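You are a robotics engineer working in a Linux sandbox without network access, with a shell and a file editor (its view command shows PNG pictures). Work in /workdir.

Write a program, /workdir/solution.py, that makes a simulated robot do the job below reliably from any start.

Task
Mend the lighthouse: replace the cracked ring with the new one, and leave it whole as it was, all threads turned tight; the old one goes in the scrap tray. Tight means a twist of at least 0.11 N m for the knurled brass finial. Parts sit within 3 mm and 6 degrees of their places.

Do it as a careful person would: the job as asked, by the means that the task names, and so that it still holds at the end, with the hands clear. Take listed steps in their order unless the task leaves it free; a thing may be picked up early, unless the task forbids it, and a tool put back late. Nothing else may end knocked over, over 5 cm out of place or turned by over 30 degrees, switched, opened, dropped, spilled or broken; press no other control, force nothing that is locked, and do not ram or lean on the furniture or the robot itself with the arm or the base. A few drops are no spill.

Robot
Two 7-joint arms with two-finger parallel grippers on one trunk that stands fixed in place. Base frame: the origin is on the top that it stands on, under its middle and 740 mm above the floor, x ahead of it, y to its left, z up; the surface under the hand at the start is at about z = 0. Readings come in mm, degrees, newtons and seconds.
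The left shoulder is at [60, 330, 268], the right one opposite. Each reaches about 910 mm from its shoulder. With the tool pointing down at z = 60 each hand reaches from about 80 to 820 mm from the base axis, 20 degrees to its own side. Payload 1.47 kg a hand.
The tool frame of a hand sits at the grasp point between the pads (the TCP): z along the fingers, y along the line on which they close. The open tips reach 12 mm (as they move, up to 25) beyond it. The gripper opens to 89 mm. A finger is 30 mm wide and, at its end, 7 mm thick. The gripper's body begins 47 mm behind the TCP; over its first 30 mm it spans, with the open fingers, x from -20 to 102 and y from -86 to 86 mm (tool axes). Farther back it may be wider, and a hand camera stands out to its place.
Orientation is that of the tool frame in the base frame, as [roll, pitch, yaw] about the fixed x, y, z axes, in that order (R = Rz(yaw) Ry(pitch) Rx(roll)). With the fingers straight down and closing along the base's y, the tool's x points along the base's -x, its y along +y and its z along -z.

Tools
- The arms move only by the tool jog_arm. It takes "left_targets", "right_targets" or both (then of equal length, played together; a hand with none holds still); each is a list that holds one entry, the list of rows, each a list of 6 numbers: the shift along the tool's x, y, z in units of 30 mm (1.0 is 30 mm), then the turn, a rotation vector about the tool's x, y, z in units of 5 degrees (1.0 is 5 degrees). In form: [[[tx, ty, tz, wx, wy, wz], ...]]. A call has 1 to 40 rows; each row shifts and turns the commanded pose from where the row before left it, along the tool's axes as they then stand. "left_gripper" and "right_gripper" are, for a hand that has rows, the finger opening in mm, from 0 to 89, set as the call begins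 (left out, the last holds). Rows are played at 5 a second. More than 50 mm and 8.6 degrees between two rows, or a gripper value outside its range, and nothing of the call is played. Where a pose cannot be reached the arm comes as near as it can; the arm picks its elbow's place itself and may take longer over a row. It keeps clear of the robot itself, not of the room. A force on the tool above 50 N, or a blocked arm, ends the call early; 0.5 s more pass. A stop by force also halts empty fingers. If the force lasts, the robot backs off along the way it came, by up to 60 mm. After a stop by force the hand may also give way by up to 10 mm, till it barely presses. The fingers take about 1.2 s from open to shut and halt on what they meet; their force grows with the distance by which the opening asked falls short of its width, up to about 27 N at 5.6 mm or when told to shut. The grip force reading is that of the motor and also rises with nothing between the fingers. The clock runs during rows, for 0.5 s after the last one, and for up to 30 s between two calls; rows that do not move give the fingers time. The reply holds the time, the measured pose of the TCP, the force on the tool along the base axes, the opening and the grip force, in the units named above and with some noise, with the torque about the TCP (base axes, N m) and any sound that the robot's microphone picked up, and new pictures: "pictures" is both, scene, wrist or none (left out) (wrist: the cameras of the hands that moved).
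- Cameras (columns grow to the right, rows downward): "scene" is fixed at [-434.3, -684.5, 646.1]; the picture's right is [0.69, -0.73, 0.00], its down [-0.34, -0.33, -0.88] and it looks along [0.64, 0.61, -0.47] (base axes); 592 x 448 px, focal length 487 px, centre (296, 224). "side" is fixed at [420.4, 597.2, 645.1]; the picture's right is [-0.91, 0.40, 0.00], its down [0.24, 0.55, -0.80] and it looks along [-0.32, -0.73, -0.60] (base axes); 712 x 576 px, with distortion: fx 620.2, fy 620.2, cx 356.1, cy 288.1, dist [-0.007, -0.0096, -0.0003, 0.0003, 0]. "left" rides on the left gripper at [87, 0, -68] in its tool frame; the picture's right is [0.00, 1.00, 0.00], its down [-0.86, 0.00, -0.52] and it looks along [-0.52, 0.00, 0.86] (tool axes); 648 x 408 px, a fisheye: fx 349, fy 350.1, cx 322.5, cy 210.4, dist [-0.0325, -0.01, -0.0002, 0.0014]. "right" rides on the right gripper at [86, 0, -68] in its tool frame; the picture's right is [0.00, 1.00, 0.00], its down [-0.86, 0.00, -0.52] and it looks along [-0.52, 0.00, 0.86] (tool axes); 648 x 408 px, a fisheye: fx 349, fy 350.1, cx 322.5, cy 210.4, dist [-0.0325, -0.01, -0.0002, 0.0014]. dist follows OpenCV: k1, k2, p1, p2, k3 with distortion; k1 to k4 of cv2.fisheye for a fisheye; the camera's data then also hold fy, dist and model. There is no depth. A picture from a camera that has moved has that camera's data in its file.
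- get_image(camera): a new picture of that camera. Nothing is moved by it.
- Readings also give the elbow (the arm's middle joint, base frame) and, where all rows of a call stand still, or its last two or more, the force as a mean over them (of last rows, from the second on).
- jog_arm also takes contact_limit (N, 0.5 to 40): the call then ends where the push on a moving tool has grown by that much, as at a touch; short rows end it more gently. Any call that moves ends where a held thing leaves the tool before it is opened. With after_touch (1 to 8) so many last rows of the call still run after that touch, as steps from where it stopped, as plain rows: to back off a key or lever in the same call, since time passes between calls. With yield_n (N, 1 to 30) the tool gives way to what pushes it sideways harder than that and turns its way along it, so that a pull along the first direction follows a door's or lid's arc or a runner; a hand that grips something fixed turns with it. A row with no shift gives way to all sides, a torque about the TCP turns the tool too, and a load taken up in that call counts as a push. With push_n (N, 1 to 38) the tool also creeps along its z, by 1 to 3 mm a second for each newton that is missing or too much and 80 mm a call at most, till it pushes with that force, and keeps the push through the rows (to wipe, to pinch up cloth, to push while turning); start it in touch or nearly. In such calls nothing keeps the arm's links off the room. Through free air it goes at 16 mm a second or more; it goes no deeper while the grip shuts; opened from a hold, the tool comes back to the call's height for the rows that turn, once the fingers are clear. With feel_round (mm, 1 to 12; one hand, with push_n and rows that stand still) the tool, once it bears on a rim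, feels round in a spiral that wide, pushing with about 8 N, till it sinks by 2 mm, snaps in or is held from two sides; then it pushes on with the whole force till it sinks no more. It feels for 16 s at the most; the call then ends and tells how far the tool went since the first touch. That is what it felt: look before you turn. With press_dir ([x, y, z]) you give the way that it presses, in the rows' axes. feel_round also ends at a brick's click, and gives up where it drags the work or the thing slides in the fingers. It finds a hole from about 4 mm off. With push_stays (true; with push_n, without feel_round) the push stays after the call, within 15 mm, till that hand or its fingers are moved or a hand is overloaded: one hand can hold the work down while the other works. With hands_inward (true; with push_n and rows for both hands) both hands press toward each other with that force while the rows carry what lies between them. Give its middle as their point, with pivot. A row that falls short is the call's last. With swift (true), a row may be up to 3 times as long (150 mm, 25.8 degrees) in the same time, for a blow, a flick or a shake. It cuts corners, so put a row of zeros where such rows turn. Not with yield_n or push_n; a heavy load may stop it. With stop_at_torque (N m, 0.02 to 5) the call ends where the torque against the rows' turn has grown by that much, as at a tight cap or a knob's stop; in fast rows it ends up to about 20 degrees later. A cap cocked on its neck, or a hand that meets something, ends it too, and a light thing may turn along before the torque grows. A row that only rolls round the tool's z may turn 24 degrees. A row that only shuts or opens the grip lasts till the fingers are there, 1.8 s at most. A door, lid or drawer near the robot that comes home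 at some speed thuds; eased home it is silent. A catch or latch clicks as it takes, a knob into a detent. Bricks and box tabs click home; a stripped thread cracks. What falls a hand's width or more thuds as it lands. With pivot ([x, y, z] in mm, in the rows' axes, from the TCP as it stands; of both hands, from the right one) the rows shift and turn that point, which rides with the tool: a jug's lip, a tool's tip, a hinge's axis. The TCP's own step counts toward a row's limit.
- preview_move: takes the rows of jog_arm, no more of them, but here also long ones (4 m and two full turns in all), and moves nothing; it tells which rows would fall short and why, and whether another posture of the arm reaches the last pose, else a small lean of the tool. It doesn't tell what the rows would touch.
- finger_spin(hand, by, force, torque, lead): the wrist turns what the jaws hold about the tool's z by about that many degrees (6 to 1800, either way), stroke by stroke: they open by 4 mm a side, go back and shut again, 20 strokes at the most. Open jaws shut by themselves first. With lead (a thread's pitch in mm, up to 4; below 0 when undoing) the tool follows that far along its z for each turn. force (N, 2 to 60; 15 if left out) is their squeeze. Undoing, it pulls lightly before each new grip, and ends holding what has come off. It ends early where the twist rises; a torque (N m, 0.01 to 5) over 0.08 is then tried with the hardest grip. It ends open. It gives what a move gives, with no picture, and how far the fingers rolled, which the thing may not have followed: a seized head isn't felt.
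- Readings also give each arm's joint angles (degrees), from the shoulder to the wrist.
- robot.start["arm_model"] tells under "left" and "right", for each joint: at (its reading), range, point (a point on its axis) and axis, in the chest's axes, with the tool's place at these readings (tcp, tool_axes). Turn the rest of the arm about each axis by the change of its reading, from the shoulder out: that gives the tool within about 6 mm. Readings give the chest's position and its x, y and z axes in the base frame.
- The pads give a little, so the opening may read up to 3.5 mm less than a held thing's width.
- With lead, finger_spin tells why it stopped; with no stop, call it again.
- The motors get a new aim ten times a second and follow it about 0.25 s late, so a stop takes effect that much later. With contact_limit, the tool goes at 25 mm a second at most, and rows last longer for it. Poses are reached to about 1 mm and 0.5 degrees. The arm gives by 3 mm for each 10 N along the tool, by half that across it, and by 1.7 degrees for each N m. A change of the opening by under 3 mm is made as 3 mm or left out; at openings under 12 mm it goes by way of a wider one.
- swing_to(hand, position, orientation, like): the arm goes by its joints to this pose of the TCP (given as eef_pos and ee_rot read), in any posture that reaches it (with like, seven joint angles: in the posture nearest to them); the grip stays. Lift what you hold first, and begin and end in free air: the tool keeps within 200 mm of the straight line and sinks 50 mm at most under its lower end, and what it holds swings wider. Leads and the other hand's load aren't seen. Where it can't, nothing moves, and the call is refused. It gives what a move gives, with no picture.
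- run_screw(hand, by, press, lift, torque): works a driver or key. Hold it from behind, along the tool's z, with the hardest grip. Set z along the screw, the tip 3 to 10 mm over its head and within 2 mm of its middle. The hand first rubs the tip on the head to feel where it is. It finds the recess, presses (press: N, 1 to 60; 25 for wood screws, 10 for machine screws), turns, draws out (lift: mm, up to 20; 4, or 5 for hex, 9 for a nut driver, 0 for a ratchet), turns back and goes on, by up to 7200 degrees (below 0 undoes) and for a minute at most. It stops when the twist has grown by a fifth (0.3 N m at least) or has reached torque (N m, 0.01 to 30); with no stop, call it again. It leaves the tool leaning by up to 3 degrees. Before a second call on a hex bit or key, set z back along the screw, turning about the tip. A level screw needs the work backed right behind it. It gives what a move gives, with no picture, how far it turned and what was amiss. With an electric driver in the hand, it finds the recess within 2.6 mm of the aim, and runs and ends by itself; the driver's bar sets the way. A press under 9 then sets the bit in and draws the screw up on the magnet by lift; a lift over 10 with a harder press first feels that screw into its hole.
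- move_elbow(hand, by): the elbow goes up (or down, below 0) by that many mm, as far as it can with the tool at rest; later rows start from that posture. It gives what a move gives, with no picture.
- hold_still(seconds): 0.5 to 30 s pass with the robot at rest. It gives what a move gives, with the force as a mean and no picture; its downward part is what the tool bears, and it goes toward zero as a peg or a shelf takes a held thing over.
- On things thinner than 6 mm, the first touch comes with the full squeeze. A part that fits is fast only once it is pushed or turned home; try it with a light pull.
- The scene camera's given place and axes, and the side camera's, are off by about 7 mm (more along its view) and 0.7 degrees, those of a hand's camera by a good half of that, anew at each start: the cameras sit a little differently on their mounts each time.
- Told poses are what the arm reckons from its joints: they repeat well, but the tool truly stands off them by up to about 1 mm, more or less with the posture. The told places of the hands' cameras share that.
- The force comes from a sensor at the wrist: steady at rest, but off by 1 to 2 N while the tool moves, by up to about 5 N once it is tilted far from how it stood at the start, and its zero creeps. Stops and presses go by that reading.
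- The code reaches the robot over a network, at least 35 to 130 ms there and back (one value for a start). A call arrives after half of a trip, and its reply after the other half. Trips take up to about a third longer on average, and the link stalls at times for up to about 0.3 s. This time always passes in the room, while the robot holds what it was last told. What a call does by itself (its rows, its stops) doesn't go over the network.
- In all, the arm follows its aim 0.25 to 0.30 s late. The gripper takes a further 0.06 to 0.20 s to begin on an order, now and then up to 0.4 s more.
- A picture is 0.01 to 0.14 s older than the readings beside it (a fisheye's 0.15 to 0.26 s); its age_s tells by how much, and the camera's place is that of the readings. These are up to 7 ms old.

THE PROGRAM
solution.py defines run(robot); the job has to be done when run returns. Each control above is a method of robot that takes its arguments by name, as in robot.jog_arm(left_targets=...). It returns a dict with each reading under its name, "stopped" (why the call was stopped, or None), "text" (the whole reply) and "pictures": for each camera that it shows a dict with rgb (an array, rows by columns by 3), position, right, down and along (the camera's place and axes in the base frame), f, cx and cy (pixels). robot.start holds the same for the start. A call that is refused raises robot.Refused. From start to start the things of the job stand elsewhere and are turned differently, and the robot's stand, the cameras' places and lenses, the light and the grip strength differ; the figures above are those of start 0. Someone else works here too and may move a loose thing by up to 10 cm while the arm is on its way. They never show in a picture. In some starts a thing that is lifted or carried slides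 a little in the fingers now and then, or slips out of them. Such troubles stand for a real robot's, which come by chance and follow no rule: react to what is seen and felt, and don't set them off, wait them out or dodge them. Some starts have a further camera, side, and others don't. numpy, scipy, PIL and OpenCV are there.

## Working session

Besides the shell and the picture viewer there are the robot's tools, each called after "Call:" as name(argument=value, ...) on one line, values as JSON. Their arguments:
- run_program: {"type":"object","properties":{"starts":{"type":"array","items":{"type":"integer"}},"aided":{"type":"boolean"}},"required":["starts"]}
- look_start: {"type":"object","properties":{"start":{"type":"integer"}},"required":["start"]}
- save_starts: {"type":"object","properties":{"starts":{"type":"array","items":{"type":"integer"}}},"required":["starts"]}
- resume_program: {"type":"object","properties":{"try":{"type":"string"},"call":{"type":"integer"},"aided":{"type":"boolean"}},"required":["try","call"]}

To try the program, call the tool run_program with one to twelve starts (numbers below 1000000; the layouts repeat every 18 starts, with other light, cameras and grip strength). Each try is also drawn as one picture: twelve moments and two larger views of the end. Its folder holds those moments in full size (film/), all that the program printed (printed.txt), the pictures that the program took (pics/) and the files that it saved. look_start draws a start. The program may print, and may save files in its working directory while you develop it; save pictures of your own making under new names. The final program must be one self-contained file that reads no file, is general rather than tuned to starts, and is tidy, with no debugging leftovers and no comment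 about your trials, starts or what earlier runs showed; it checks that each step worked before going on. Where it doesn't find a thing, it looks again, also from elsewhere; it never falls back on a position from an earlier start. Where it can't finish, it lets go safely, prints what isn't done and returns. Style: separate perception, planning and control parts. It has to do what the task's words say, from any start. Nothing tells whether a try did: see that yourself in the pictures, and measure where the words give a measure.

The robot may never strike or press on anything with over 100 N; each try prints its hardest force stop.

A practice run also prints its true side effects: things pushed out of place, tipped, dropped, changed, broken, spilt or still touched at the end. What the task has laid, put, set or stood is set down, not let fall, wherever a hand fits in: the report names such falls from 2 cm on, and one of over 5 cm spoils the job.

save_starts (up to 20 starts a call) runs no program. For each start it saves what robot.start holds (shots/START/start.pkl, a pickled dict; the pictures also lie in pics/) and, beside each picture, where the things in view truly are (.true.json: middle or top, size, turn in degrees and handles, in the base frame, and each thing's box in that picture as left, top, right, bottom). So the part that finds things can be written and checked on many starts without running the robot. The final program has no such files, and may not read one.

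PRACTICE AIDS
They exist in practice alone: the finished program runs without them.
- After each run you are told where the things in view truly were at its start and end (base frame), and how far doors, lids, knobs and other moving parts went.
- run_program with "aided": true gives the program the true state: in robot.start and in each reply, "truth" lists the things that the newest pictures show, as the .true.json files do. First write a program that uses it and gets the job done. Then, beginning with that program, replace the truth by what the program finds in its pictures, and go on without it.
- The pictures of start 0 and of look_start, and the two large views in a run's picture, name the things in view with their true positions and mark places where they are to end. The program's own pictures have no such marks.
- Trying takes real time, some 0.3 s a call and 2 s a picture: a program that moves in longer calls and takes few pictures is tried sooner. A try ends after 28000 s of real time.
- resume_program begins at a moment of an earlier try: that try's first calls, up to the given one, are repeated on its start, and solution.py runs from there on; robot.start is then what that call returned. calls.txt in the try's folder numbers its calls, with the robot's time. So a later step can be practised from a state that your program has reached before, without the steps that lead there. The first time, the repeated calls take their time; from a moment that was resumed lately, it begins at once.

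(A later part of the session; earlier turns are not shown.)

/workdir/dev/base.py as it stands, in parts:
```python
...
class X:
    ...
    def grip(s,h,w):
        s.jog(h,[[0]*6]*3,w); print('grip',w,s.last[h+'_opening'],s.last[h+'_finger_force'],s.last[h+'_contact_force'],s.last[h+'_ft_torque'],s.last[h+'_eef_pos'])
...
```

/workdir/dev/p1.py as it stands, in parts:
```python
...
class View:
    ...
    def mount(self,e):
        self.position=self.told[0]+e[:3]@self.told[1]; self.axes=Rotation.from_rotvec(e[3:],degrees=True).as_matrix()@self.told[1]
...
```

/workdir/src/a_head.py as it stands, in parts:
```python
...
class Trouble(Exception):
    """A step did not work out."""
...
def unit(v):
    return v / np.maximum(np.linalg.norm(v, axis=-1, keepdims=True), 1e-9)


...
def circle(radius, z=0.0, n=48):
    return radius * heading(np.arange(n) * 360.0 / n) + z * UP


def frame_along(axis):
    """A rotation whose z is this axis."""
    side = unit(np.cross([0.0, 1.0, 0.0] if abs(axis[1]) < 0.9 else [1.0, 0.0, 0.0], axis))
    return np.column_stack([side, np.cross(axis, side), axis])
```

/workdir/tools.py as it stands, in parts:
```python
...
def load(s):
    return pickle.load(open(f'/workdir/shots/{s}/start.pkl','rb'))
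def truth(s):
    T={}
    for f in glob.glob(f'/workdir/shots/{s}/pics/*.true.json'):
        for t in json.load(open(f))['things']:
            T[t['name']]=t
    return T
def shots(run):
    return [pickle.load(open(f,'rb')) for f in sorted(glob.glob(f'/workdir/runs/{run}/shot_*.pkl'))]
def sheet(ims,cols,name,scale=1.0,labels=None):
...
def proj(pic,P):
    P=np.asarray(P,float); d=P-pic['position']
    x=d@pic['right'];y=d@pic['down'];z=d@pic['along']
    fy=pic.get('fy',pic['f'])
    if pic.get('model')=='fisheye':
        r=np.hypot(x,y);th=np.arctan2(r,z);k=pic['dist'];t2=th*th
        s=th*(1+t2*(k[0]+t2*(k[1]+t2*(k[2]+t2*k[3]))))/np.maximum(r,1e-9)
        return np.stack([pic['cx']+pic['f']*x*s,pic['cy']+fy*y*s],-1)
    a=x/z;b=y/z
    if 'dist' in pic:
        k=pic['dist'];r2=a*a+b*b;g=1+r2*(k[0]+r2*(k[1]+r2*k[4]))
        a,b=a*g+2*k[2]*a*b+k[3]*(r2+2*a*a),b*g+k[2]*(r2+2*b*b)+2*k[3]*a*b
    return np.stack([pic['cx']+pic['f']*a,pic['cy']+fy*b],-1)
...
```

```bash
cd /workdir && cat > src/b_models.py <<'EOF'
# ======================================================================================
# Models of the things
# ======================================================================================

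@dataclass(frozen=True)
class Shape:
    """A round thing as the camera sees it; profiles are (radius, height) pairs."""
    colour: str
    profile: tuple            # outline of the coloured body
    marks: tuple = ()         # circles that show on its top

    @property
    def radius(self):
        return max(r for r, _ in self.profile)

    @property
    def height(self):
        return max(z for _, z in self.profile)


@dataclass(frozen=True)
class Kind:
    """A part of the lighthouse and the way in which it is held."""
    shape: Shape
    seat: float               # height of its underside in the finished lighthouse
    width: float              # finger opening when it is held
    grip: tuple               # middle of its underside in the tool frame: x, z
    tilt: float = 0.0         # lean of the hand while the part is upright
    period: float = 360.0     # turn after which it looks the same


SEA = Shape('blue', ((69.9, 9.8),))
RING = Kind(Shape('red', ((27.5, 0), (23.7, 30)), ((23.7, 30), (3.6, 30))),
            seat=52, width=52.5, grip=(-6.8, 29.2), tilt=-27, period=90)
GALLERY = Kind(Shape('dark', ((29, 0), (29, 20)), ((3.6, 6),)),
               seat=82, width=57.5, grip=(0, 24.4))
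LANTERN = Kind(Shape('yellow', ((17, 4), (16.8, 28)), ((16.8, 28), (3.6, 28))),
               seat=89, width=34.9, grip=(0, 39.4))
ROOF = Kind(Shape('green', ((24, 0), (24, 8.5), (6, 20)), ((24, 8.5), (3.6, 20))),
            seat=117, width=47.7, grip=(0, 24.7))
FINIAL = Kind(Shape('yellow', ((11.2, 3), (11.2, 14), (0.3, 22)), ((11.2, 14),)),
              seat=137, width=22.9, grip=(0, 27.5))

ROCK_RADIUS, ROCK_HEIGHT = 75.0, 24.0
ROD_TOP = 146.0
THREAD_PITCH = 1.0
TIGHT = 0.11                  # N m
TRAY_SIZE, TRAY_HEIGHT, TRAY_FLOOR = np.array([130.0, 110.0]), 25.0, 4.0


EOF
cat > src/c_see.py <<'EOF'
# ======================================================================================
# Perception
# ======================================================================================

class Mount:
    """Where a camera sits on what carries it, with the correction found by calibration."""

    def __init__(self, picture, carrier=(np.zeros(3), np.eye(3))):
        origin, frame = carrier
        self.told_place = (np.array(picture['position']) - origin) @ frame
        self.told_axes = np.array([picture[k] for k in ('right', 'down', 'along')]) @ frame
        self.correct(np.zeros(6))

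    def correct(self, error):
        """Shift along and turn about the camera's own axes."""
        self.error = np.array(error)
        self.place = self.told_place + error[:3] @ self.told_axes
        self.axes = Rotation.from_rotvec(error[3:], degrees=True).as_matrix() @ self.told_axes


def ramp(x, low, high):
    return np.clip((x - low) / (high - low), 0, 1)


def sample(image, uv):
    """Values of an image at pixel places of any shape; zero outside it."""
    flat = np.nan_to_num(uv, nan=-9).astype(np.float32).reshape(-1, uv.shape[-2], 2)
    values = cv2.remap(image, flat, None, cv2.INTER_LINEAR)
    return values.reshape(uv.shape[:-1] + image.shape[2:])


class View:
    """A picture with its camera model. Colours are taken relative to the table's."""

    def __init__(self, picture, mount, carrier=(np.zeros(3), np.eye(3)), opening=None):
        self.rgb, self.mount, self.carrier = picture['rgb'], mount, carrier
        self.focal = np.array([picture['f'], picture.get('fy', picture['f'])])
        self.centre = np.array([picture['cx'], picture['cy']])
        self.fisheye = picture.get('model') == 'fisheye'
        self.dist = np.r_[picture.get('dist', []), np.zeros(5)]
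        self.clear = self._unmasked(opening)
        self.white = self._table_colour()
        self._masks = {}

    @property
    def position(self):
        return self.carrier[0] + self.carrier[1] @ self.mount.place

    def project(self, points):
        q = (points - self.position) @ (self.carrier[1] @ self.mount.axes.T)
        xy, depth, k = q[..., :2], q[..., 2:], self.dist
        off = np.maximum(np.linalg.norm(xy, axis=-1, keepdims=True), 1e-9)
        if self.fisheye:
            angle = np.minimum(np.arctan2(off, depth), 1.45)
            a2 = angle ** 2
            size = angle * (1 + a2 * (k[0] + a2 * (k[1] + a2 * (k[2] + a2 * k[3]))))
        else:
            slope = np.minimum(off / np.maximum(depth, 1e-6), 1.2)
            size = slope * (1 + slope ** 2 * (k[0] + slope ** 2 * k[1]))
        return self.centre + self.focal * xy * size / off

    def _unmasked(self, opening):
        """One where the picture shows the room, zero on the fingers and the lens's rim."""
        clear = np.ones(self.rgb.shape[:2], np.float32)
        if opening is not None:
            rows, columns = np.indices(clear.shape)
            clear[np.hypot(columns - self.centre[0], rows - self.centre[1]) > 0.98 * self.focal[0]] = 0
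            for side in (-1, 1):
                outline = self.project(self.carrier[0] + finger_points(opening, side) @ self.carrier[1].T)
                cv2.fillConvexPoly(clear, cv2.convexHull(np.int32(outline)), 0)
        return clear

    def _table_colour(self):
        """The commonest colour of the table's plane in front of the robot."""
        x, y = np.meshgrid(np.arange(40, 480, 6.0), np.arange(-420, 560, 6.0))
        uv = self.project(np.stack([x, y, 0 * x], -1))
        weight = sample(self.clear, uv) * np.exp(-((x - 210) / 170) ** 2 - (y / 260) ** 2)
        colours = np.log(np.maximum(sample(self.rgb, uv)[weight > 1e-4], 1).astype(float))
        weight = weight[weight > 1e-4]
        if len(weight) < 50:
            return np.median(self.rgb.reshape(-1, 3), 0).astype(np.float32)
        level = colours.mean(1)
        tint = colours - level[:, None]
        weight = weight * (level > np.log(70))
        traits = np.column_stack([level / 0.15, tint / 0.025])
        seeds = traits[np.linspace(0, len(traits) - 1, 60).astype(int)]
        for _ in range(3):
            votes = weight * np.exp(-0.5 * ((seeds[:, None] - traits) ** 2).sum(-1)) + 1e-12
            seeds = votes @ traits / votes.sum(1, keepdims=True)
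        best = votes[np.argmax(votes.sum(1))]
        return np.exp(best @ colours / best.sum()).astype(np.float32)

    def colours(self, blur=0.6):
        return cv2.GaussianBlur(self.rgb / self.white, (0, 0), blur)

    def mask(self, colour):
        """How much each pixel looks like this colour, from 0 to 1."""
        if colour not in self._masks:
            r, g, b = cv2.split(np.log(self.colours(0.8) + 0.04))
            warm, cool, level = r - g, b - g, (r + g + b) / 3
            rule = {
                'red': lambda: ramp(warm, 0.17, 0.37) * ramp(cool / np.maximum(warm, 0.1), -0.9, -0.5),
                'yellow': lambda: ramp(-cool, 0.17, 0.37) * ramp(warm + cool, 0.15, -0.05)
                * ramp(warm, -0.2, -0.1),
                'green': lambda: ramp(-warm, 0.12, 0.26) * ramp(cool, 0.22, 0.1),
                'blue': lambda: ramp(cool - warm, 0.28, 0.5) * ramp(cool, 0.08, 0.18),
                'dark': lambda: ramp(level, -0.5, -0.9) * ramp(np.hypot(warm, cool - 0.1), 0.36, 0.26),
                'grey': lambda: ramp(level, -0.12, -0.3) * ramp(cool - warm, 0.08, 0.18)
                * ramp(cool - warm, 0.6, 0.45) * ramp(cool, 0.02, 0.07),
            }[colour]
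            self._masks[colour] = (rule() * self.clear).astype(np.float32)
        return self._masks[colour]

    def table(self):
        """One on the bare table: smooth patches that have its colour."""
        if 'table' not in self._masks:
            log = np.log(self.colours(1.5) + 0.04)
            level = log.mean(2)
            tint = np.linalg.norm(log - level[..., None], axis=2)
            steep = np.hypot(cv2.Sobel(log, -1, 1, 0), cv2.Sobel(log, -1, 0, 1)).max(2) / 8
            plain = (steep < 0.014) & (tint < 0.08) & (abs(level) < 0.45) & (self.clear > 0)
            plain = cv2.morphologyEx(np.uint8(plain), cv2.MORPH_OPEN, np.ones((5, 5), np.uint8))
            count, patch = cv2.connectedComponents(plain, connectivity=4)
            size = np.bincount(patch.ravel(), minlength=count)
            typical = np.bincount(patch.ravel(), ((tint < 0.03) & (abs(level) < 0.2)).ravel(), count)
            good = (size > 2500) & (typical > 0.3 * size)
            good[0] = False
            self._masks['table'] = cv2.dilate(np.float32(good[patch]), np.ones((3, 3), np.uint8))
        return self._masks['table']


@dataclass
class Trace:
    """Points of a thing's outline in its own frame, and where a picture shows them."""
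    view: View
    points: np.ndarray
    normals: np.ndarray       # outward, in the picture
    found: np.ndarray = None

    def offsets(self, origin, frame):
        uv = self.view.project(origin + self.points @ frame.T)
        return np.sum((uv - self.found) * self.normals, 1)


def closed_curve(view, points, origin, frame):
    uv = view.project(origin + points @ frame.T)
    normals = unit(np.roll(uv, -1, 0) - np.roll(uv, 1, 0))[:, ::-1] * [1, -1]
    return points, normals * np.sign(np.sum((uv - uv.mean(0)) * normals))


def silhouette(view, body, origin, frame, count=72):
    """Evenly spaced points on the silhouette of a convex body, given by its corner points."""
    rays = origin + body @ frame.T - view.position
    rays = rays @ frame_along(unit(rays.mean(0)))
    flat = rays[:, :2] / rays[:, 2:]
    hull = cv2.convexHull(np.float32(flat * 1000), returnPoints=False).ravel()
    hull = np.r_[hull, hull[0]]
    along = np.r_[0, np.cumsum(np.linalg.norm(np.diff(flat[hull], axis=0), axis=1))]
    steps = np.linspace(0, along[-1], count, endpoint=False)
    points = np.column_stack([np.interp(steps, along, body[hull, k]) for k in range(3)])
    return closed_curve(view, points, origin, frame)


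def outline(view, shape, origin, frame, marks=False):
    """The silhouette of a round thing, and with marks the circles on its top, where in view."""
    curves = [silhouette(view, np.vstack([circle(r, z, 90) for r, z in shape.profile]), origin, frame)]
    if marks and unit(view.position - origin - shape.height * frame[:, 2]) @ frame[:, 2] > 0.5:
        curves += [closed_curve(view, circle(r, z, 24 if r < 5 else 36), origin, frame)
                   for r, z in shape.marks]
    points, normals = (np.vstack(part) for part in zip(*curves))
    uv = view.project(origin + points @ frame.T)
    seen = sample(view.clear, uv[:, None] + normals[:, None] * [[-3], [3]]).min(1) > 0.99
    return Trace(view, points[seen], normals[seen])


def snap(trace, image, origin, frame, reach):
    """Find the strongest edge across each point: a fall in a mask, any step in colours."""
    if not len(trace.points):
        return replace(trace, found=np.zeros((0, 2)))
    uv = trace.view.project(origin + trace.points @ frame.T)
    steps = np.arange(-reach - 1.25, reach + 1.26, 0.25)
    line = sample(image, uv[:, None] + trace.normals[:, None] * steps[:, None])
    fall = line[:, :-8] - line[:, 8:]
    fall, least = (fall, 0.15) if image.ndim == 2 else (np.linalg.norm(fall, axis=2), 0.04)
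    peak, rows = np.argmax(fall, 1), np.arange(len(uv))
    good = (peak > 0) & (peak < fall.shape[1] - 1) & (fall[rows, peak] > least)
    near = np.clip(fall - 0.8 * fall[rows, peak][:, None], 0, None) * (
        abs(np.arange(fall.shape[1]) - peak[:, None]) <= 5) + 1e-9
    shift = near @ steps[4:-4] / near.sum(1)
    return Trace(trace.view, trace.points[good], trace.normals[good],
                 (uv + trace.normals * shift[:, None])[good])


def contrast(trace, colour, origins, frame, depth):
    """For each origin: how well the colour lies inside the outline and not outside it."""
    if len(trace.points) < 12:
        return np.zeros(len(origins))
    mask = cv2.GaussianBlur(trace.view.mask(colour), (0, 0), depth / 2.5)
    uv = trace.view.project(origins[:, None] + trace.points @ frame.T)
    step = sample(mask, uv - depth * trace.normals) - sample(mask, uv + depth * trace.normals)
    return np.clip(step, -0.2, 1).sum(1) / max(len(trace.points), 40)


def refine(views, shape, pose_of, guess, slack, marks=True):
    """Fit the numbers from which pose_of makes (origin, frame) to the outline in the views.

    slack tells how far each number may well lie from the guess.
    """
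    x = np.array(guess, float)
    for reach, fine in ((5, False), (2.5, True), (1.5, True)):
        pose = pose_of(x)
        traces = [snap(outline(v, shape, *pose, marks=fine and marks),
                       v.colours() if fine else v.mask(shape.colour), *pose, reach) for v in views]

        def misfit(y):
            pose = pose_of(y)
            return np.concatenate([t.offsets(*pose) for t in traces] + [(y - guess) / slack])

        x = least_squares(misfit, x, loss='cauchy', f_scale=0.7 if fine else 1.5, max_nfev=25).x
    return x


def agreement(view, shape, origin, frame):
    """How well a thing at this pose explains the picture, from 0 to 1."""
    trace = outline(view, shape, origin, frame)
    return float(contrast(trace, shape.colour, origin[None], frame, 3.0)[0])


def square(reach, step):
    line = np.arange(-reach, reach + step / 2, step)
    x, y = np.meshgrid(line, line)
    return np.column_stack([x.ravel(), y.ravel(), 0 * x.ravel()])


def fit_upright(view, shape, near, reach=16.0, marks=True):
    """Place of an upright thing that stands at a known height, and the agreement there."""
    level = np.eye(3)
    origins = near + square(reach, 2.0)
    best = origins[np.argmax(contrast(outline(view, shape, near, level), shape.colour, origins, level, 4.0))]
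    xy = refine([view], shape, lambda x: (at(x, near[2]), level), best[:2], np.full(2, 10.0), marks)
    return at(xy, near[2]), agreement(view, shape, at(xy, near[2]), level)


EOF
cat > src/d_hand.py <<'EOF'
def tip_reach(opening):
    """How far the finger tips stand out beyond the TCP."""
    return 12.7 + 55 * (np.sqrt(1 - ((opening / 2 - 8.9) / 55) ** 2) - 0.7643)


def finger_points(opening, side):
    """Corners of one finger and its links in the tool frame."""
    tip, inner = tip_reach(opening), opening / 2
    rims = ((tip, 0), (tip, 8), (tip - 22, 16), (tip - 42, 24), (-47, 0), (-47, 46))
    return np.array([[x, side * (inner + out), z] for z, out in rims for x in (-15, 15)])


EOF
cat > dev/q.py <<'EOF'
import sys,time; sys.path.insert(0,'/workdir')
import glob
for f in sorted(glob.glob('/workdir/src/[a-d]_*.py')): exec(open(f).read())
from tools import shots, truth, sheet, load
np.set_printoptions(suppress=True,precision=2,linewidth=200)
def mk(d,mounts=None):
    pic=d['pic']
    if pic.get('model')!='fisheye': return View(pic,Mount(pic))
    op=[o for o in [d['opening']] if o is not None][0]
    m=mounts if mounts is not None else Mount(pic,d['pose'])
    return View(pic,m,d['pose'],op)
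def paint(v):
    out=np.zeros(v.rgb.shape,np.float32)
    for c,col in dict(red=(255,0,0),yellow=(255,255,0),green=(0,255,0),blue=(0,80,255),dark=(200,0,255),grey=(0,160,160)).items(): out+=v.mask(c)[...,None]*col
    out+=v.table()[...,None]*[150,150,130]
    out+=(1-v.clear)[...,None]*[60,30,30]
    return np.uint8(np.clip(out,0,255))
EOF
cat > dev/q1.py <<'EOF'
from q import *
ims=[]
for r,i in (('010_start0',1),('010_start2',2),('010_start4',7),('010_start1',9),('010_start5',3),('005_start3',19),('006_start3',9),('007_start3',1)):
    d=shots(r)[i]; t=time.time(); v=mk(d); t1=time.time(); ims+=[v.rgb,paint(v)]; print(v.white,round(t1-t,2),round(time.time()-t1,2))
sheet(ims,4,'a',0.68)
EOF
cd dev && python3 q1.py
```

```text
[149.28 133.55 111.85] 0.08 0.08
[174.69 167.16 152.71] 0.08 0.07
[175.09 165.01 149.07] 0.03 0.07
[174.63 176.95 171.4 ] 0.03 0.07
[213.34 212.82 217.59] 0.06 0.14
[221.24 221.56 213.49] 0.02 0.08
[185.2  184.03 174.59] 0.01 0.08
[213.07 211.12 199.83] 0.03 0.08
```

View /workdir/v/a.png

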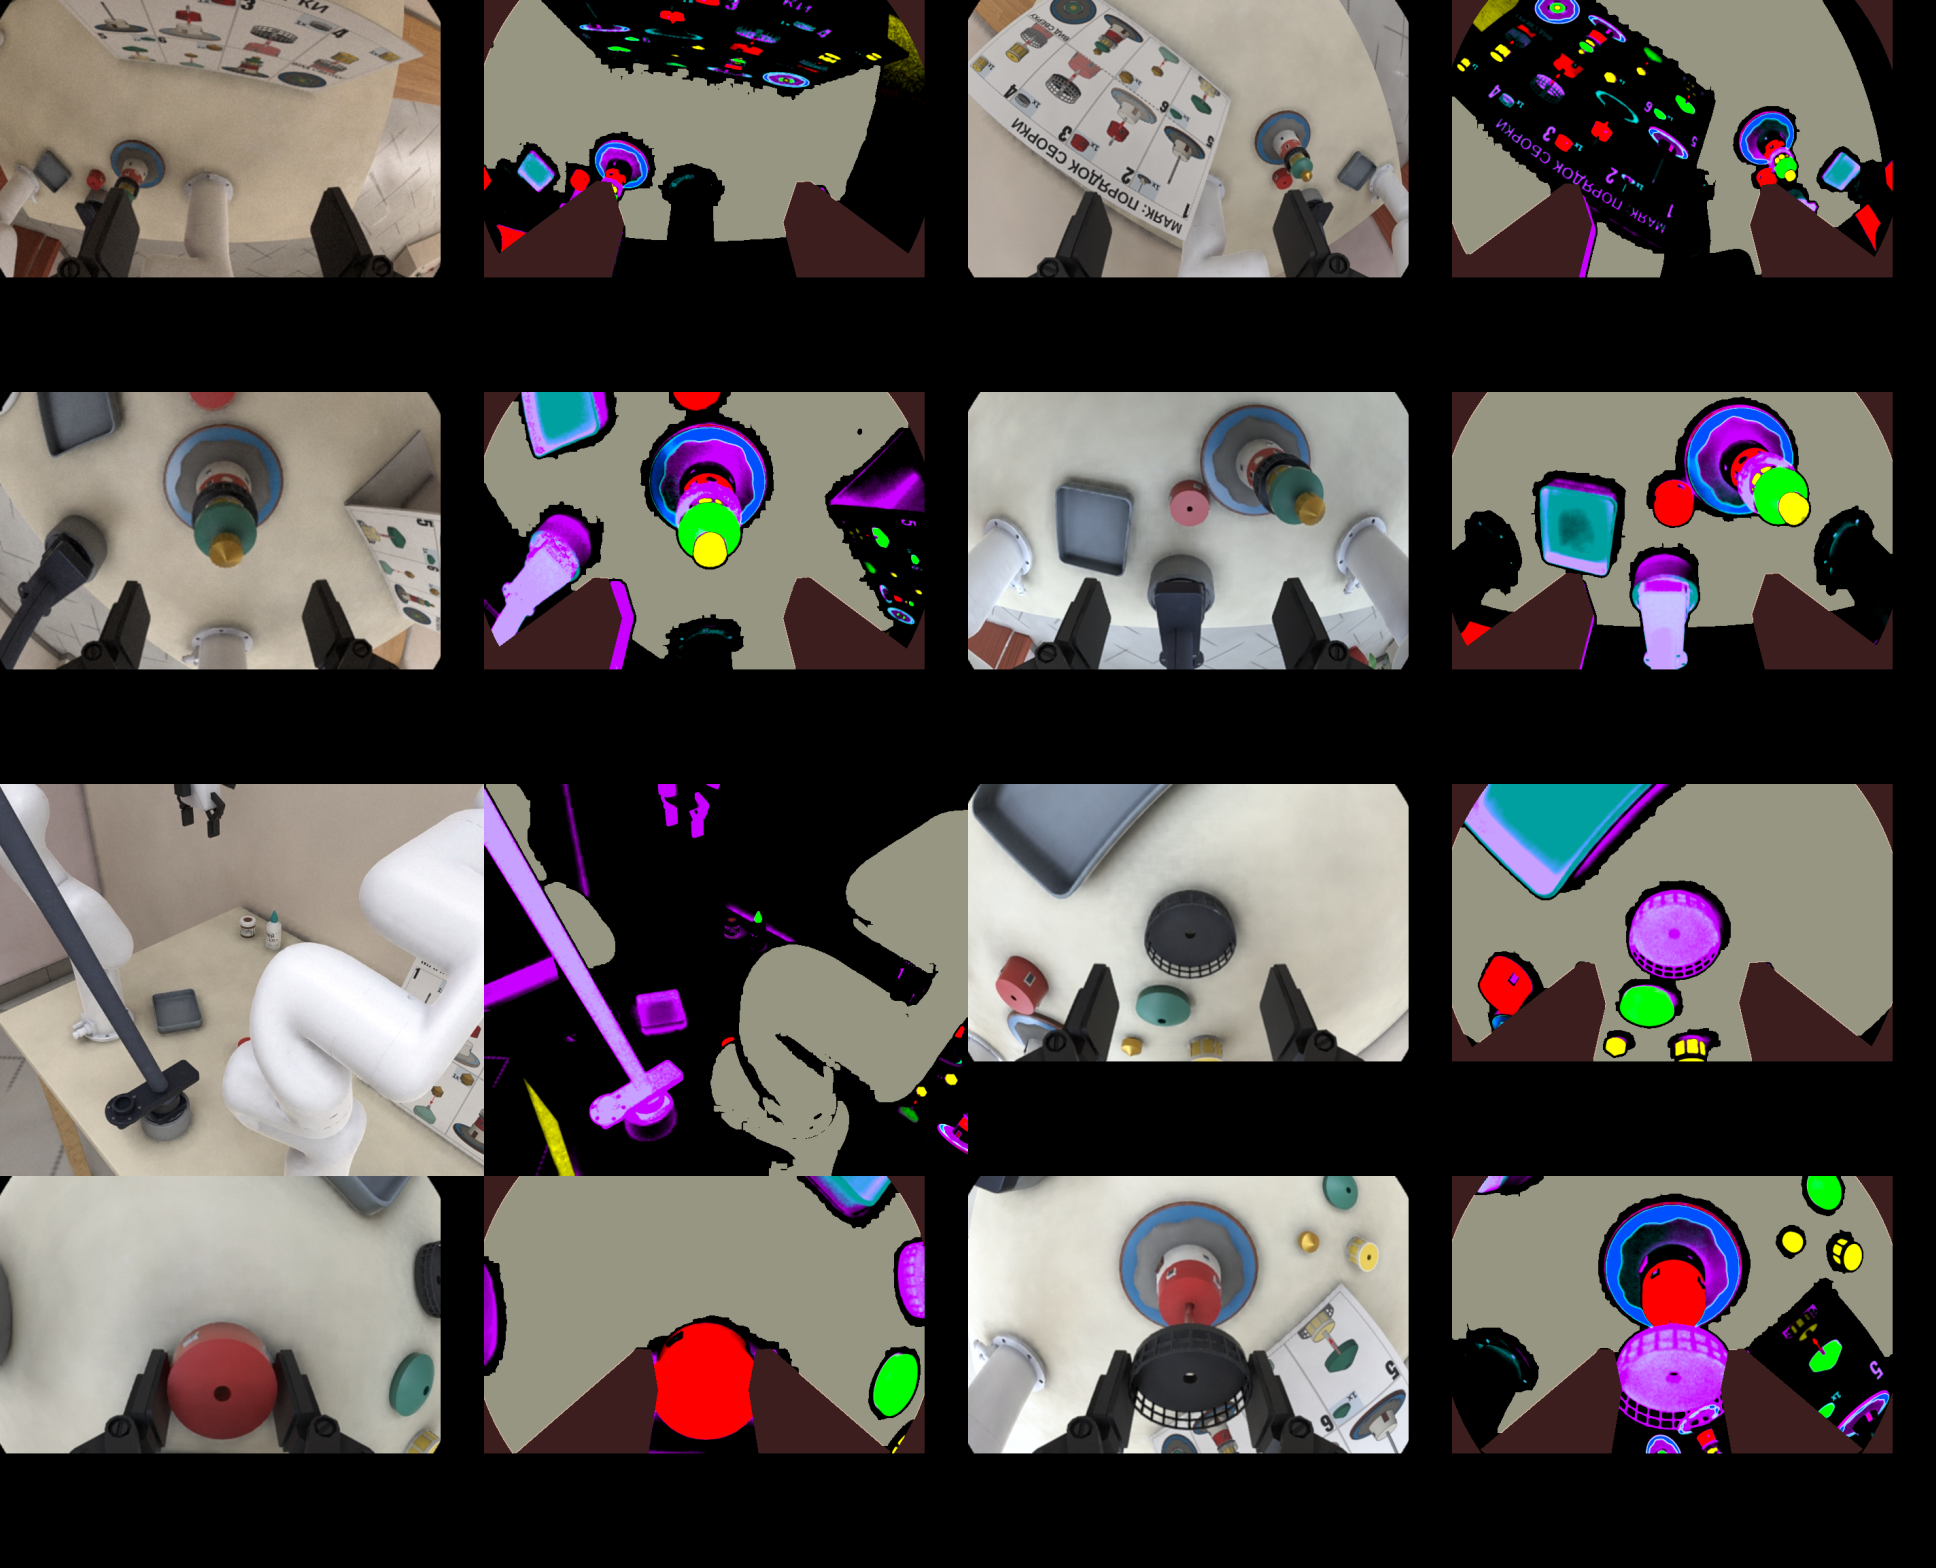

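```bash
cd /workdir && python3 - <<'EOF'
s=open('src/c_see.py').read()
a=s.index('class Mount:'); b=s.index('def ramp(')
s=s[:a]+'''class Camera:
    """A hand's camera: its lens, and its place on the tool as corrected by calibration."""

    def __init__(self, picture, origin, frame):
        self.focal = np.array([picture['f'], picture.get('fy', picture['f'])])
        self.centre = np.array([picture['cx'], picture['cy']])
        self.dist = np.array(picture.get('dist', np.zeros(4)))
        self.told_place = (np.array(picture['position']) - origin) @ frame
        self.told_axes = np.array([picture[k] for k in ('right', 'down', 'along')]) @ frame
        self.correct(np.zeros(6))
        self.calibrated = False
        self.tint = None      # of the table, in this camera's pictures

    def correct(self, error):
        """Shift the camera along its own axes and turn it about them."""
        self.place = self.told_place + error[:3] @ self.told_axes
        self.axes = Rotation.from_rotvec(error[3:], degrees=True).as_matrix() @ self.told_axes

    def project(self, points):
        """Pixels of points that are given in the tool frame."""
        q = (points - self.place) @ self.axes.T
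        off = np.maximum(np.linalg.norm(q[..., :2], axis=-1, keepdims=True), 1e-9)
        angle = np.minimum(np.arctan2(off, q[..., 2:]), 1.45)
        bent = angle * np.polyval(np.r_[self.dist[3::-1], 1], angle ** 2)
        return self.centre + self.focal * q[..., :2] * bent / off


'''+s[b:]
a=s.index('class View:'); b=s.index('    def colours(self')
s=s[:a]+'''class View:
    """A picture taken from a known pose of the tool. Colours are relative to the table's."""

    def __init__(self, rgb, camera, origin, frame, opening):
        self.rgb, self.camera, self.origin, self.frame = rgb, camera, origin, frame
        self.clear = self._past_fingers(opening)
        self.white = self._table_colour()
        self._masks = {}

    @property
    def position(self):
        return self.origin + self.frame @ self.camera.place

    def project(self, points):
        return self.camera.project((points - self.origin) @ self.frame)

    def _past_fingers(self, opening):
        """One where the picture shows the room, zero on the fingers and the lens's rim."""
        rows, columns = np.indices(self.rgb.shape[:2])
        cx, cy = self.camera.centre
        clear = np.float32(np.hypot(columns - cx, rows - cy) < 0.98 * self.camera.focal[0])
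        for piece in finger_pieces(opening):
            cv2.fillConvexPoly(clear, cv2.convexHull(np.int32(self.camera.project(piece))), 0)
        return clear

    def _table_colour(self):
        """The commonest colour in the table's plane in front of the robot."""
        x, y = np.meshgrid(np.arange(-40, 620, 8.0), np.arange(-620, 620, 8.0))
        uv = self.project(np.stack([x, y, 0 * x], -1))
        seen = sample(self.clear, uv) > 0.99
        if seen.sum() < 50:
            return np.float32(np.median(self.rgb.reshape(-1, 3), 0))
        colours = np.log(np.maximum(sample(self.rgb, uv)[seen], 1.0))
        level = colours.mean(1)
        tint = colours - level[:, None]
        weight = np.exp(-((x[seen] - 210) / 170) ** 2 - (y[seen] / 260) ** 2) * (level > np.log(80))
        if self.camera.tint is not None:
            weight *= np.exp(-((tint - self.camera.tint) ** 2).sum(1) / 0.05 ** 2)
        traits = np.column_stack([level / 0.15, tint / 0.025])
        seeds = traits[np.argsort(-weight)[:len(traits) // 2][::max(1, len(traits) // 60)]]
        for _ in range(3):
            votes = weight * np.exp(-0.5 * ((seeds[:, None] - traits) ** 2).sum(-1)) + 1e-30
            seeds = votes @ traits / votes.sum(1, keepdims=True)
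        best = votes[np.argmax(votes.sum(1))]
        if self.camera.tint is None:
            self.camera.tint = best @ tint / best.sum()
        return np.float32(np.exp(best @ colours / best.sum()))

'''+s[b:]
s+='''def calibrate(views, near, stack):
    """Correct a camera's mount from its views of the lighthouse; returns the rod's foot.

    stack lists the parts on the rod that help, being nearer to the camera than the rock.
    """
    camera, level = views[0].camera, np.eye(3)
    traces = []
    for view in views:
        start = fit_upright(view, SEA, near, reach=30)[0]
        place = refine([view], SEA, lambda x: (x, level), start, np.array([10, 10, 20.0]))
        if agreement(view, SEA, place, level) > 0.3:
            traces.append((snap(outline(view, SEA, place, level), view.colours(), place, level, 1.5), 0))
    if len(traces) < 3:
        raise Trouble('the rock shows in too few pictures to calibrate the camera')
    expected, slack = np.r_[np.zeros(6), near[:2]], np.array([5, 5, 12, 0.5, 0.5, 0.5, 30, 30])
    x = expected
    for _ in range(3):
        def misfit(y):
            camera.correct(y[:6])
            return np.concatenate([t.offsets(at(y[6:], z), level) for t, z in traces] + [(y - expected) / slack])

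        x = least_squares(misfit, x, loss='soft_l1', f_scale=0.3).x
        scatter = np.median(abs(misfit(x)))
        traces = [(snap(outline(view, shape, at(x[6:], z), level), view.colours(), at(x[6:], z), level, 2), z)
                  for view in views for shape, z in [(SEA, 0)] + [(k.shape, k.seat) for k in stack]]
    if scatter > 0.6:
        camera.correct(np.zeros(6))
        raise Trouble('the pictures of the rock disagree')
    camera.calibrated = True
    return at(x[6:], 0)


@dataclass(frozen=True)
class Hold:
    """How a part lies in the fingers."""
    offset: np.ndarray        # middle of its underside, in the tool frame
    tilt: float               # lean of the hand at which the part is upright

    @staticmethod
    def usual(kind):
        return Hold(np.array([kind.grip[0], 0, kind.grip[1]]), kind.tilt)


def fit_held(view, shape, last):
    """The hold that a picture of the held part shows, and the agreement there."""
    def pose_of(x):
        return view.origin + view.frame @ x[:3], view.frame @ hand_frame(0, x[3]).T

    shifts = square(11, 1.0)[:, [0, 2, 1]]
    best = []
    for lean in (0, -8, 8, -16, 16):
        guess = np.r_[last.offset, last.tilt + lean]
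        origin, frame = pose_of(guess)
        score = contrast(outline(view, shape, origin, frame), shape.colour,
                         origin + shifts @ view.frame.T, frame, 4.0)
        score -= 0.004 * (np.linalg.norm(shifts, axis=1) + abs(lean))
        best.append((score.max(), guess + np.r_[shifts[np.argmax(score)], 0]))
    x = refine([view], shape, pose_of, max(best, key=lambda b: b[0])[1], np.array([3, 1, 3, 4.0]))
    return Hold(x[:3], x[3]), agreement(view, shape, *pose_of(x))


'''
open('src/c_see.py','w').write(s)
open('src/d_hand.py','w').write('''def hand_frame(az, tilt):
    """Tool axes with the fingers down and the camera toward az; tilt leans the wrist that way."""
    return (Rotation.from_euler('xz', [180, az], degrees=True) * Rotation.from_euler('y', -tilt, degrees=True)).as_matrix()


def tip_reach(opening):
    """How far the finger tips stand out beyond the TCP."""
    return 12.7 + 55 * (np.sqrt(1 - ((opening / 2 - 8.9) / 55) ** 2) - 0.7643)


def finger_pieces(opening):
    """Corners of the fingers and their links in the tool frame, as convex pieces."""
    tip = tip_reach(opening)
    pad = ((15, 0, tip), (15, 8, tip), (15, 0, tip - 42), (15, 11, tip - 42))
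    shank = ((9, 8, tip - 8), (11, 20, tip - 38), (11, 0, -47), (11, 22, -47))
    link = ((13, 0, tip - 42), (13, 24, tip - 42), (13, 0, -47), (13, 44, -47))
    return [np.array([[sx * x, side * (opening / 2 + out), z] for x, out, z in piece for sx in (-1, 1)])
            for piece in (pad, shank, link) for side in (-1, 1)]


''')
s=open('dev/q.py').read()
a=s.index('def mk('); b=s.index('def paint')
s=s[:a]+'''def cam(d): return Camera(d['pic'],*d['pose'])
def mk(d,c=None): return View(d['pic']['rgb'],c or cam(d),*d['pose'],d['opening'])
def tru(d): return {t['name']:t for t in d['truth']}
NAMES={'new ring':RING,'cracked ring':RING,'railed gallery':GALLERY,'lighthouse lantern':LANTERN,'lighthouse roof':ROOF,'knurled brass finial':FINIAL}
def draw(v,shape,o,f,img=None,k=3):
    if img is None: img=cv2.resize(v.rgb,None,fx=k,fy=k,interpolation=cv2.INTER_CUBIC)
    t=outline(v,shape,o,f,True)
    for p in v.project(o+t.points@f.T): cv2.circle(img,tuple(np.int32(np.round((p+.5)*k-.5))),1,(255,0,255),-1)
    return img
def crop(v,img,P,w=110,k=3):
    x,y=np.int32(v.project(P)); img=cv2.copyMakeBorder(img,w*k,w*k,w*k,w*k,0)
    return img[y*k:(y+2*w)*k,x*k:(x+2*w)*k]
'''+s[b:]
open('dev/q.py','w').write(s)
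EOF
cat > dev/q2.py <<'EOF'
from q import *
for s in (3,4,5):
    S=shots(f'013_start{s}'); L=at(truth(s)['cracked ring']['centre'],0)
    for idx,stack in (([0,1,2,3],[]),([0,1,2,3],[ROOF,FINIAL]),([0,1,2,3,5],[ROOF,FINIAL]),(list(range(11)),[])):
        c=cam(S[0]); V=[mk(S[i],c) for i in idx]; t=time.time()
        r=calibrate(V,L+[8,-9,0],stack); t=time.time()-t
        print(s,len(idx),len(stack),r-L,c.place,Rotation.from_matrix(c.axes@c.told_axes.T).as_rotvec(degrees=True),round(t,1))
    # shapes on the lighthouse with this calibration
    V=[mk(d,c) for d in S]
    if s==3: pickle_c=c
    for kind in (ROOF,FINIAL,GALLERY):
        out=[]
        for i in (1,2,3,5,7):
            p,a=fit_upright(V[i],kind.shape,at(r,kind.seat),4); out.append(np.r_[((p-r)@V[i].frame)[:2],a])
        print('   ',kind.shape.colour,*out)
    N=at(truth(s)['new ring']['centre'],0)
    print('    ring',*[np.r_[(lambda pa:((pa[0]-N)[:2],pa[1]))(fit_upright(V[i],RING.shape,N+[5,5,0]))] for i in (11,12)])
import pickle; pickle.dump((pickle_c.place,pickle_c.axes),open('cam3.pkl','wb'))
EOF
cd dev && python3 q2.py
```

```text
3 4 0 [-0.34 -0.56  0.  ] [ 84.02  -1.41 -65.5 ] [ 0.14 -0.03 -0.03] 0.3
3 4 2 [-0.2  -0.51  0.  ] [ 84.23  -1.13 -65.36] [ 0.17 -0.01  0.01] 0.5
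3 5 2 [-0.17 -0.49  0.  ] [ 84.47  -1.32 -65.5 ] [ 0.23 -0.07  0.09] 0.6
3 11 0 [-0.28 -0.54  0.  ] [ 84.06  -2.14 -65.61] [ 0.16 -0.22  0.13] 0.9
    green [-0.56 -0.54  0.75] [-0.42 -0.31  0.75] [-0.54 -0.09  0.74] [53.15 -0.03  0.93] [-0.3  -0.42  0.7 ]
    yellow [-0.46 -0.62  0.89] [-0.44 -0.4   0.92] [-0.55 -0.11  0.91] [62.08  0.04  0.92] [-0.47 -0.52  0.81]
    dark [-1.42 -0.28  0.48] [-1.22 -0.19  0.49] [-1.24 -0.08  0.44] [36.82 -0.38  0.38] [-1.07 -0.28  0.49]
    ring [ 0.08 -0.73  0.88] [-0.35 -0.41  0.88]
4 4 0 [-0.26  0.24  0.  ] [ 94.84  -4.44 -74.27] [0.26 0.14 0.04] 0.3
4 4 2 [-0.13  0.19  0.  ] [ 94.4   -3.5  -74.54] [0.17 0.31 0.04] 0.5
4 5 2 [-0.13  0.18  0.  ] [ 94.15  -3.41 -74.44] [0.12 0.34 0.01] 0.5
4 11 0 [-0.28  0.26  0.  ] [ 94.25  -4.14 -74.36] [ 0.12  0.25 -0.2 ] 0.9
    green [-0.18  0.19  0.76] [ 1.05 -0.04  0.74] [-0.38 -0.91  0.74] [54.07 -0.95  0.94] [ 0.59 -0.52  0.71]
    yellow [0.01 0.12 0.9 ] [ 1.4  -0.16  0.91] [-0.17 -1.08  0.89] [63.15 -1.09  0.94] [ 0.78 -0.7   0.83]
    dark [-1.2   0.06  0.48] [-0.23 -0.03  0.49] [-1.27 -0.51  0.45] [37.49 -0.81  0.39] [-0.58 -0.24  0.49]
    ring [-0.17  0.37  0.84] [-0.1   0.44  0.75]
5 4 0 [-0.06 -0.99  0.  ] [ 84.01  -5.56 -65.69] [-0.18 -0.17 -0.17] 0.3
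5 4 2 [ 0.04 -0.92  0.  ] [ 83.5   -4.72 -65.9 ] [-0.3  -0.03 -0.13] 0.5
5 5 2 [ 0.06 -0.92  0.  ] [ 83.36  -5.16 -65.85] [-0.32 -0.18  0.09] 0.5
5 11 0 [-0.02 -0.94  0.  ] [ 83.92  -5.83 -65.51] [-0.2  -0.3   0.22] 0.8
    green [ 0.16 -0.26  0.75] [ 0.23 -0.14  0.73] [ 0.54 -0.56  0.75] [53.79  0.31  0.93] [ 0.41 -0.45  0.7 ]
    yellow [ 0.39 -0.33  0.92] [ 0.47 -0.21  0.92] [ 0.79 -0.58  0.89] [62.95  0.37  0.92] [ 0.83 -0.51  0.81]
    dark [-1.   -0.15  0.49] [-0.73 -0.04  0.49] [-0.42 -0.41  0.46] [37.12 -0.1   0.37] [-0.6  -0.36  0.49]
    ring [ 0.21 -1.2   0.85] [ 0.16 -0.89  0.86]
```

```bash
cd /workdir && python3 - <<'EOF'
s=open('src/c_see.py').read()
s=s.replace('''        self.correct(np.zeros(6))
        self.calibrated''','''        self.correct(np.zeros(8))
        self.calibrated''')
s=s.replace('''        """Shift the camera along its own axes and turn it about them."""
        self.place = self.told_place + error[:3] @ self.told_axes
        self.axes = Rotation.from_rotvec(error[3:], degrees=True).as_matrix() @ self.told_axes
''','''        """Shift along and turn about the camera's axes, then the whole tool's lean off its readings."""
        self.place = self.told_place + error[:3] @ self.told_axes
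        self.axes = Rotation.from_rotvec(error[3:6], degrees=True).as_matrix() @ self.told_axes
        self.lean = Rotation.from_rotvec([*error[6:8], 0], degrees=True).as_matrix()
''')
s=s.replace('''self.rgb, self.camera, self.origin, self.frame = rgb, camera, origin, frame''','''self.rgb, self.camera, self.origin, self.told_frame = rgb, camera, origin, frame''')
s=s.replace('''    @property
    def position(self):''','''    @property
    def frame(self):
        return self.camera.lean @ self.told_frame

    @property
    def position(self):''')
s=s.replace('''    expected, slack = np.r_[np.zeros(6), near[:2]], np.array([5, 5, 12, 0.5, 0.5, 0.5, 30, 30])''','''    expected = np.r_[np.zeros(8), near[:2]]
    slack = np.array([8, 8, 20, 0.8, 0.8, 0.8, 0.3, 0.3, 50, 50])''')
s=s.replace('camera.correct(y[:6])','camera.correct(y[:8])').replace('y[6:]','y[8:]').replace('x[6:]','x[8:]').replace('camera.correct(np.zeros(6))','camera.correct(np.zeros(8))')
open('src/c_see.py','w').write(s)
s=open('dev/q2.py').read()
s=s.replace("for idx,stack in (([0,1,2,3],[]),([0,1,2,3],[ROOF,FINIAL]),([0,1,2,3,5],[ROOF,FINIAL]),(list(range(11)),[])):","for idx,stack in (([0,1,2,3],[]),(list(range(11)),[]),([0,1,2,3,5,6,7],[ROOF,FINIAL]),([0,1,2,3],[ROOF,FINIAL])):").replace(",round(t,1))",",Rotation.from_matrix(c.lean).as_rotvec(degrees=True))").replace("((p-r)@V[i].frame)","(((p-r)*[1,1,0])@V[i].frame)").replace("pickle_c.axes)","pickle_c.axes,pickle_c.lean)")
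open('dev/q2.py','w').write(s)
EOF
cat > dev/q3.py <<'EOF'
from q import *
import pickle
S=[d for r in('005_start3','006_start3','007_start3') for d in shots(r)]
c=cam(shots('013_start3')[0]); c.place,c.axes,c.lean=pickle.load(open('cam3.pkl','rb'))
ims=[]
for d in S:
    if not any(k in d['tag'] for k in('held','_up','_in','old_tray')): continue
    v=mk(d,c); T=tru(d)
    n=min([n for n in NAMES if n in T],key=lambda n:abs(NAMES[n].width-d['opening'])+0.02*np.linalg.norm(np.array(T[n]['centre'])-d['pose'][0])); k=NAMES[n]
    true=(np.array(T[n]['centre'])-[0,0,k.shape.height/2]-d['pose'][0])@d['pose'][1]
    t=time.time(); h,a=fit_held(v,k.shape,Hold.usual(k))
    print(d['tag'].ljust(14),h.offset,round(h.tilt,1),round(a,2),'err',h.offset-true,round(time.time()-t,2))
    o,f=v.origin+v.frame@h.offset,v.frame@hand_frame(0,h.tilt).T
    if 'held' in d['tag']: ims.append(crop(v,draw(v,k.shape,o,f,k=2),o+f[:,2]*k.shape.height/2,105,2))
sheet(ims[:9],5,'a',0.9)
EOF
cd dev && python3 q2.py && python3 q3.py
```

```text
3 4 0 [-0.12 -0.59  0.  ] [ 84.14  -1.15 -65.48] [ 0.17  0.02 -0.  ] [-0.01 -0.07  0.  ]
3 11 0 [-0.17 -0.48  0.  ] [ 84.15  -2.06 -65.59] [ 0.18 -0.2   0.14] [ 0.02 -0.03  0.  ]
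3 7 2 [ 0.01 -0.41  0.  ] [ 84.45  -1.26 -65.31] [ 0.26 -0.05  0.2 ] [ 0.05 -0.09  0.  ]
3 4 2 [-0.02 -0.46  0.  ] [ 84.46  -0.95 -65.34] [0.24 0.05 0.01] [ 0.03 -0.11  0.  ]
    green [ 0.05 -0.03  0.75] [-0.03  0.01  0.75] [0.03 0.03 0.74] [ 0.34 -0.07  0.93] [ 0.29 -0.01  0.7 ]
    yellow [0.28 0.01 0.88] [ 0.03 -0.01  0.92] [0.16 0.01 0.91] [0.21 0.06 0.92] [ 0.3  -0.09  0.81]
    dark [-0.98  0.09  0.48] [-0.94  0.11  0.49] [-0.86  0.05  0.44] [-0.16 -0.44  0.38] [-0.63  0.08  0.48]
    ring [ 0.56 -0.6   0.88] [ 0.31 -0.38  0.88]
4 4 0 [-0.13  0.51  0.  ] [ 95.23  -4.4  -74.1 ] [0.34 0.15 0.03] [ 0.08 -0.04  0.  ]
4 11 0 [0.12 0.54 0.  ] [ 94.72  -3.89 -74.14] [ 0.22  0.29 -0.16] [ 0.08 -0.11  0.  ]
4 7 2 [0.08 0.1  0.  ] [ 94.04  -3.27 -74.57] [ 0.08  0.39 -0.02] [-0.05 -0.1   0.  ]
4 4 2 [-0.01  0.1   0.  ] [ 94.47  -3.34 -74.57] [0.18 0.36 0.04] [-0.05 -0.08  0.  ]
    green [-0.06  0.07  0.76] [0.12 0.02 0.74] [-0.05 -0.05  0.74] [ 0.06 -0.03  0.93] [0.51 0.23 0.72]
    yellow [ 0.11 -0.02  0.91] [ 0.29 -0.05  0.92] [ 0.16 -0.05  0.9 ] [-0.06 -0.06  0.95] [0.59 0.18 0.84]
    dark [-1.12  0.03  0.49] [-0.81 -0.02  0.49] [-1.02 -0.12  0.45] [-0.4  -0.06  0.39] [-0.59  0.33  0.49]
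    ring [0.03 0.1  0.85] [0.32 0.08 0.75]
5 4 0 [-0.41 -0.73  0.  ] [ 84.01  -6.06 -65.67] [-0.18 -0.24 -0.32] [0.08 0.1  0.  ]
5 11 0 [-0.1  -1.73  0.  ] [ 83.22  -5.56 -65.76] [-0.34 -0.25  0.24] [-0.22  0.02  0.  ]
5 7 2 [ 0.17 -0.87  0.  ] [ 83.33  -4.99 -65.75] [-0.32 -0.13  0.15] [ 0.04 -0.05  0.  ]
5 4 2 [ 0.19 -0.9   0.  ] [ 83.65  -4.53 -65.89] [-0.25  0.04 -0.18] [ 0.01 -0.08  0.  ]
    green [-0.06 -0.04  0.75] [0.01 0.11 0.74] [ 0.1  -0.08  0.75] [ 0.02 -0.2   0.93] [ 0.12 -0.18  0.71]
    yellow [ 0.08 -0.07  0.92] [0.17 0.06 0.92] [ 0.22 -0.05  0.9 ] [-0.03 -0.09  0.93] [ 0.34 -0.23  0.82]
    dark [-1.08  0.05  0.5 ] [-0.84  0.18  0.5 ] [-0.77 -0.08  0.46] [-0.57 -0.62  0.37] [-0.79 -0.09  0.49]
    ring [ 0.53 -1.41  0.86] [ 0.4  -1.32  0.86]
roof_held      [ 0.78  0.05 23.15] 0.1 0.64 err [ 0.57  0.36 -0.75] 0.06
roof_up        [ 0.24 -0.01 23.68] -0.4 0.69 err [ 0.22 -0.28  0.08] 0.06
roof_up2       [ 0.15 -0.02 23.77] -0.3 0.64 err [ 0.19 -0.07  0.27] 0.06
lantern_held   [ 0.15  0.06 37.63] -1.3 0.69 err [ 0.17  0.04 -1.67] 0.06
lantern_up     [ 2.02 -0.04 36.85] 0.2 0.68 err [ 2.73 -0.6  -1.95] 0.06
lantern_up2    [ 1.74 -0.03 37.64] 0.9 0.71 err [ 1.77  0.11 -1.16] 0.06
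gallery_held   [-1.    0.04 25.46] 2.3 0.76 err [-1.33 -0.51  1.06] 0.06
gallery_up     [-0.81  0.07 25.25] 2.4 0.82 err [-1.05 -0.43  0.55] 0.06
gallery_up2    [-0.78  0.08 25.24] 2.7 0.79 err [-1.76 -0.17  1.04] 0.06
tilt_held      [-5.33 -0.06 27.83] -26.3 0.77 err [ 0.25 -0.67  0.64] 0.06
old_up         [-5.33 -0.1  27.78] -26.3 0.85 err [-0.4  -0.46 -0.01] 0.06
old_up         [-5.3  -0.09 27.77] -26.3 0.85 err [ 0.08 -0.28  0.65] 0.06
old_tray       [-5.31 -0.08 27.73] -26.3 0.86 err [ 0.53 -0.28 -0.08] 0.06
new_held       [-5.82 -0.   27.76] -26.4 0.74 err [-0.42 -0.09  0.11] 0.05
new_up         [-5.9   0.   27.83] -26.5 0.79 err [-0.6   0.14  0.71] 0.06
new_in         [-5.9  -0.01 27.85] -26.6 0.84 err [-0.35 -0.67  0.26] 0.05
new_in         [-5.86 -0.01 27.84] -26.0 0.84 err [-0.2  -0.94  0.86] 0.05
gallery_held   [-0.61  0.07 24.88] 2.4 0.84 err [-1.75 -0.27  0.48] 0.05
lantern_held   [ 1.91 -0.03 36.76] 0.4 0.7 err [ 1.93 -0.75 -2.44] 0.07
roof_held      [-0.35 -0.01 23.76] -0.5 0.66 err [ 0.22 -0.38 -0.25] 0.07
finial_held    [-7.01  0.1  38.12] 1.5 0.79 err [-7.7  -0.6   9.72] 0.06
```

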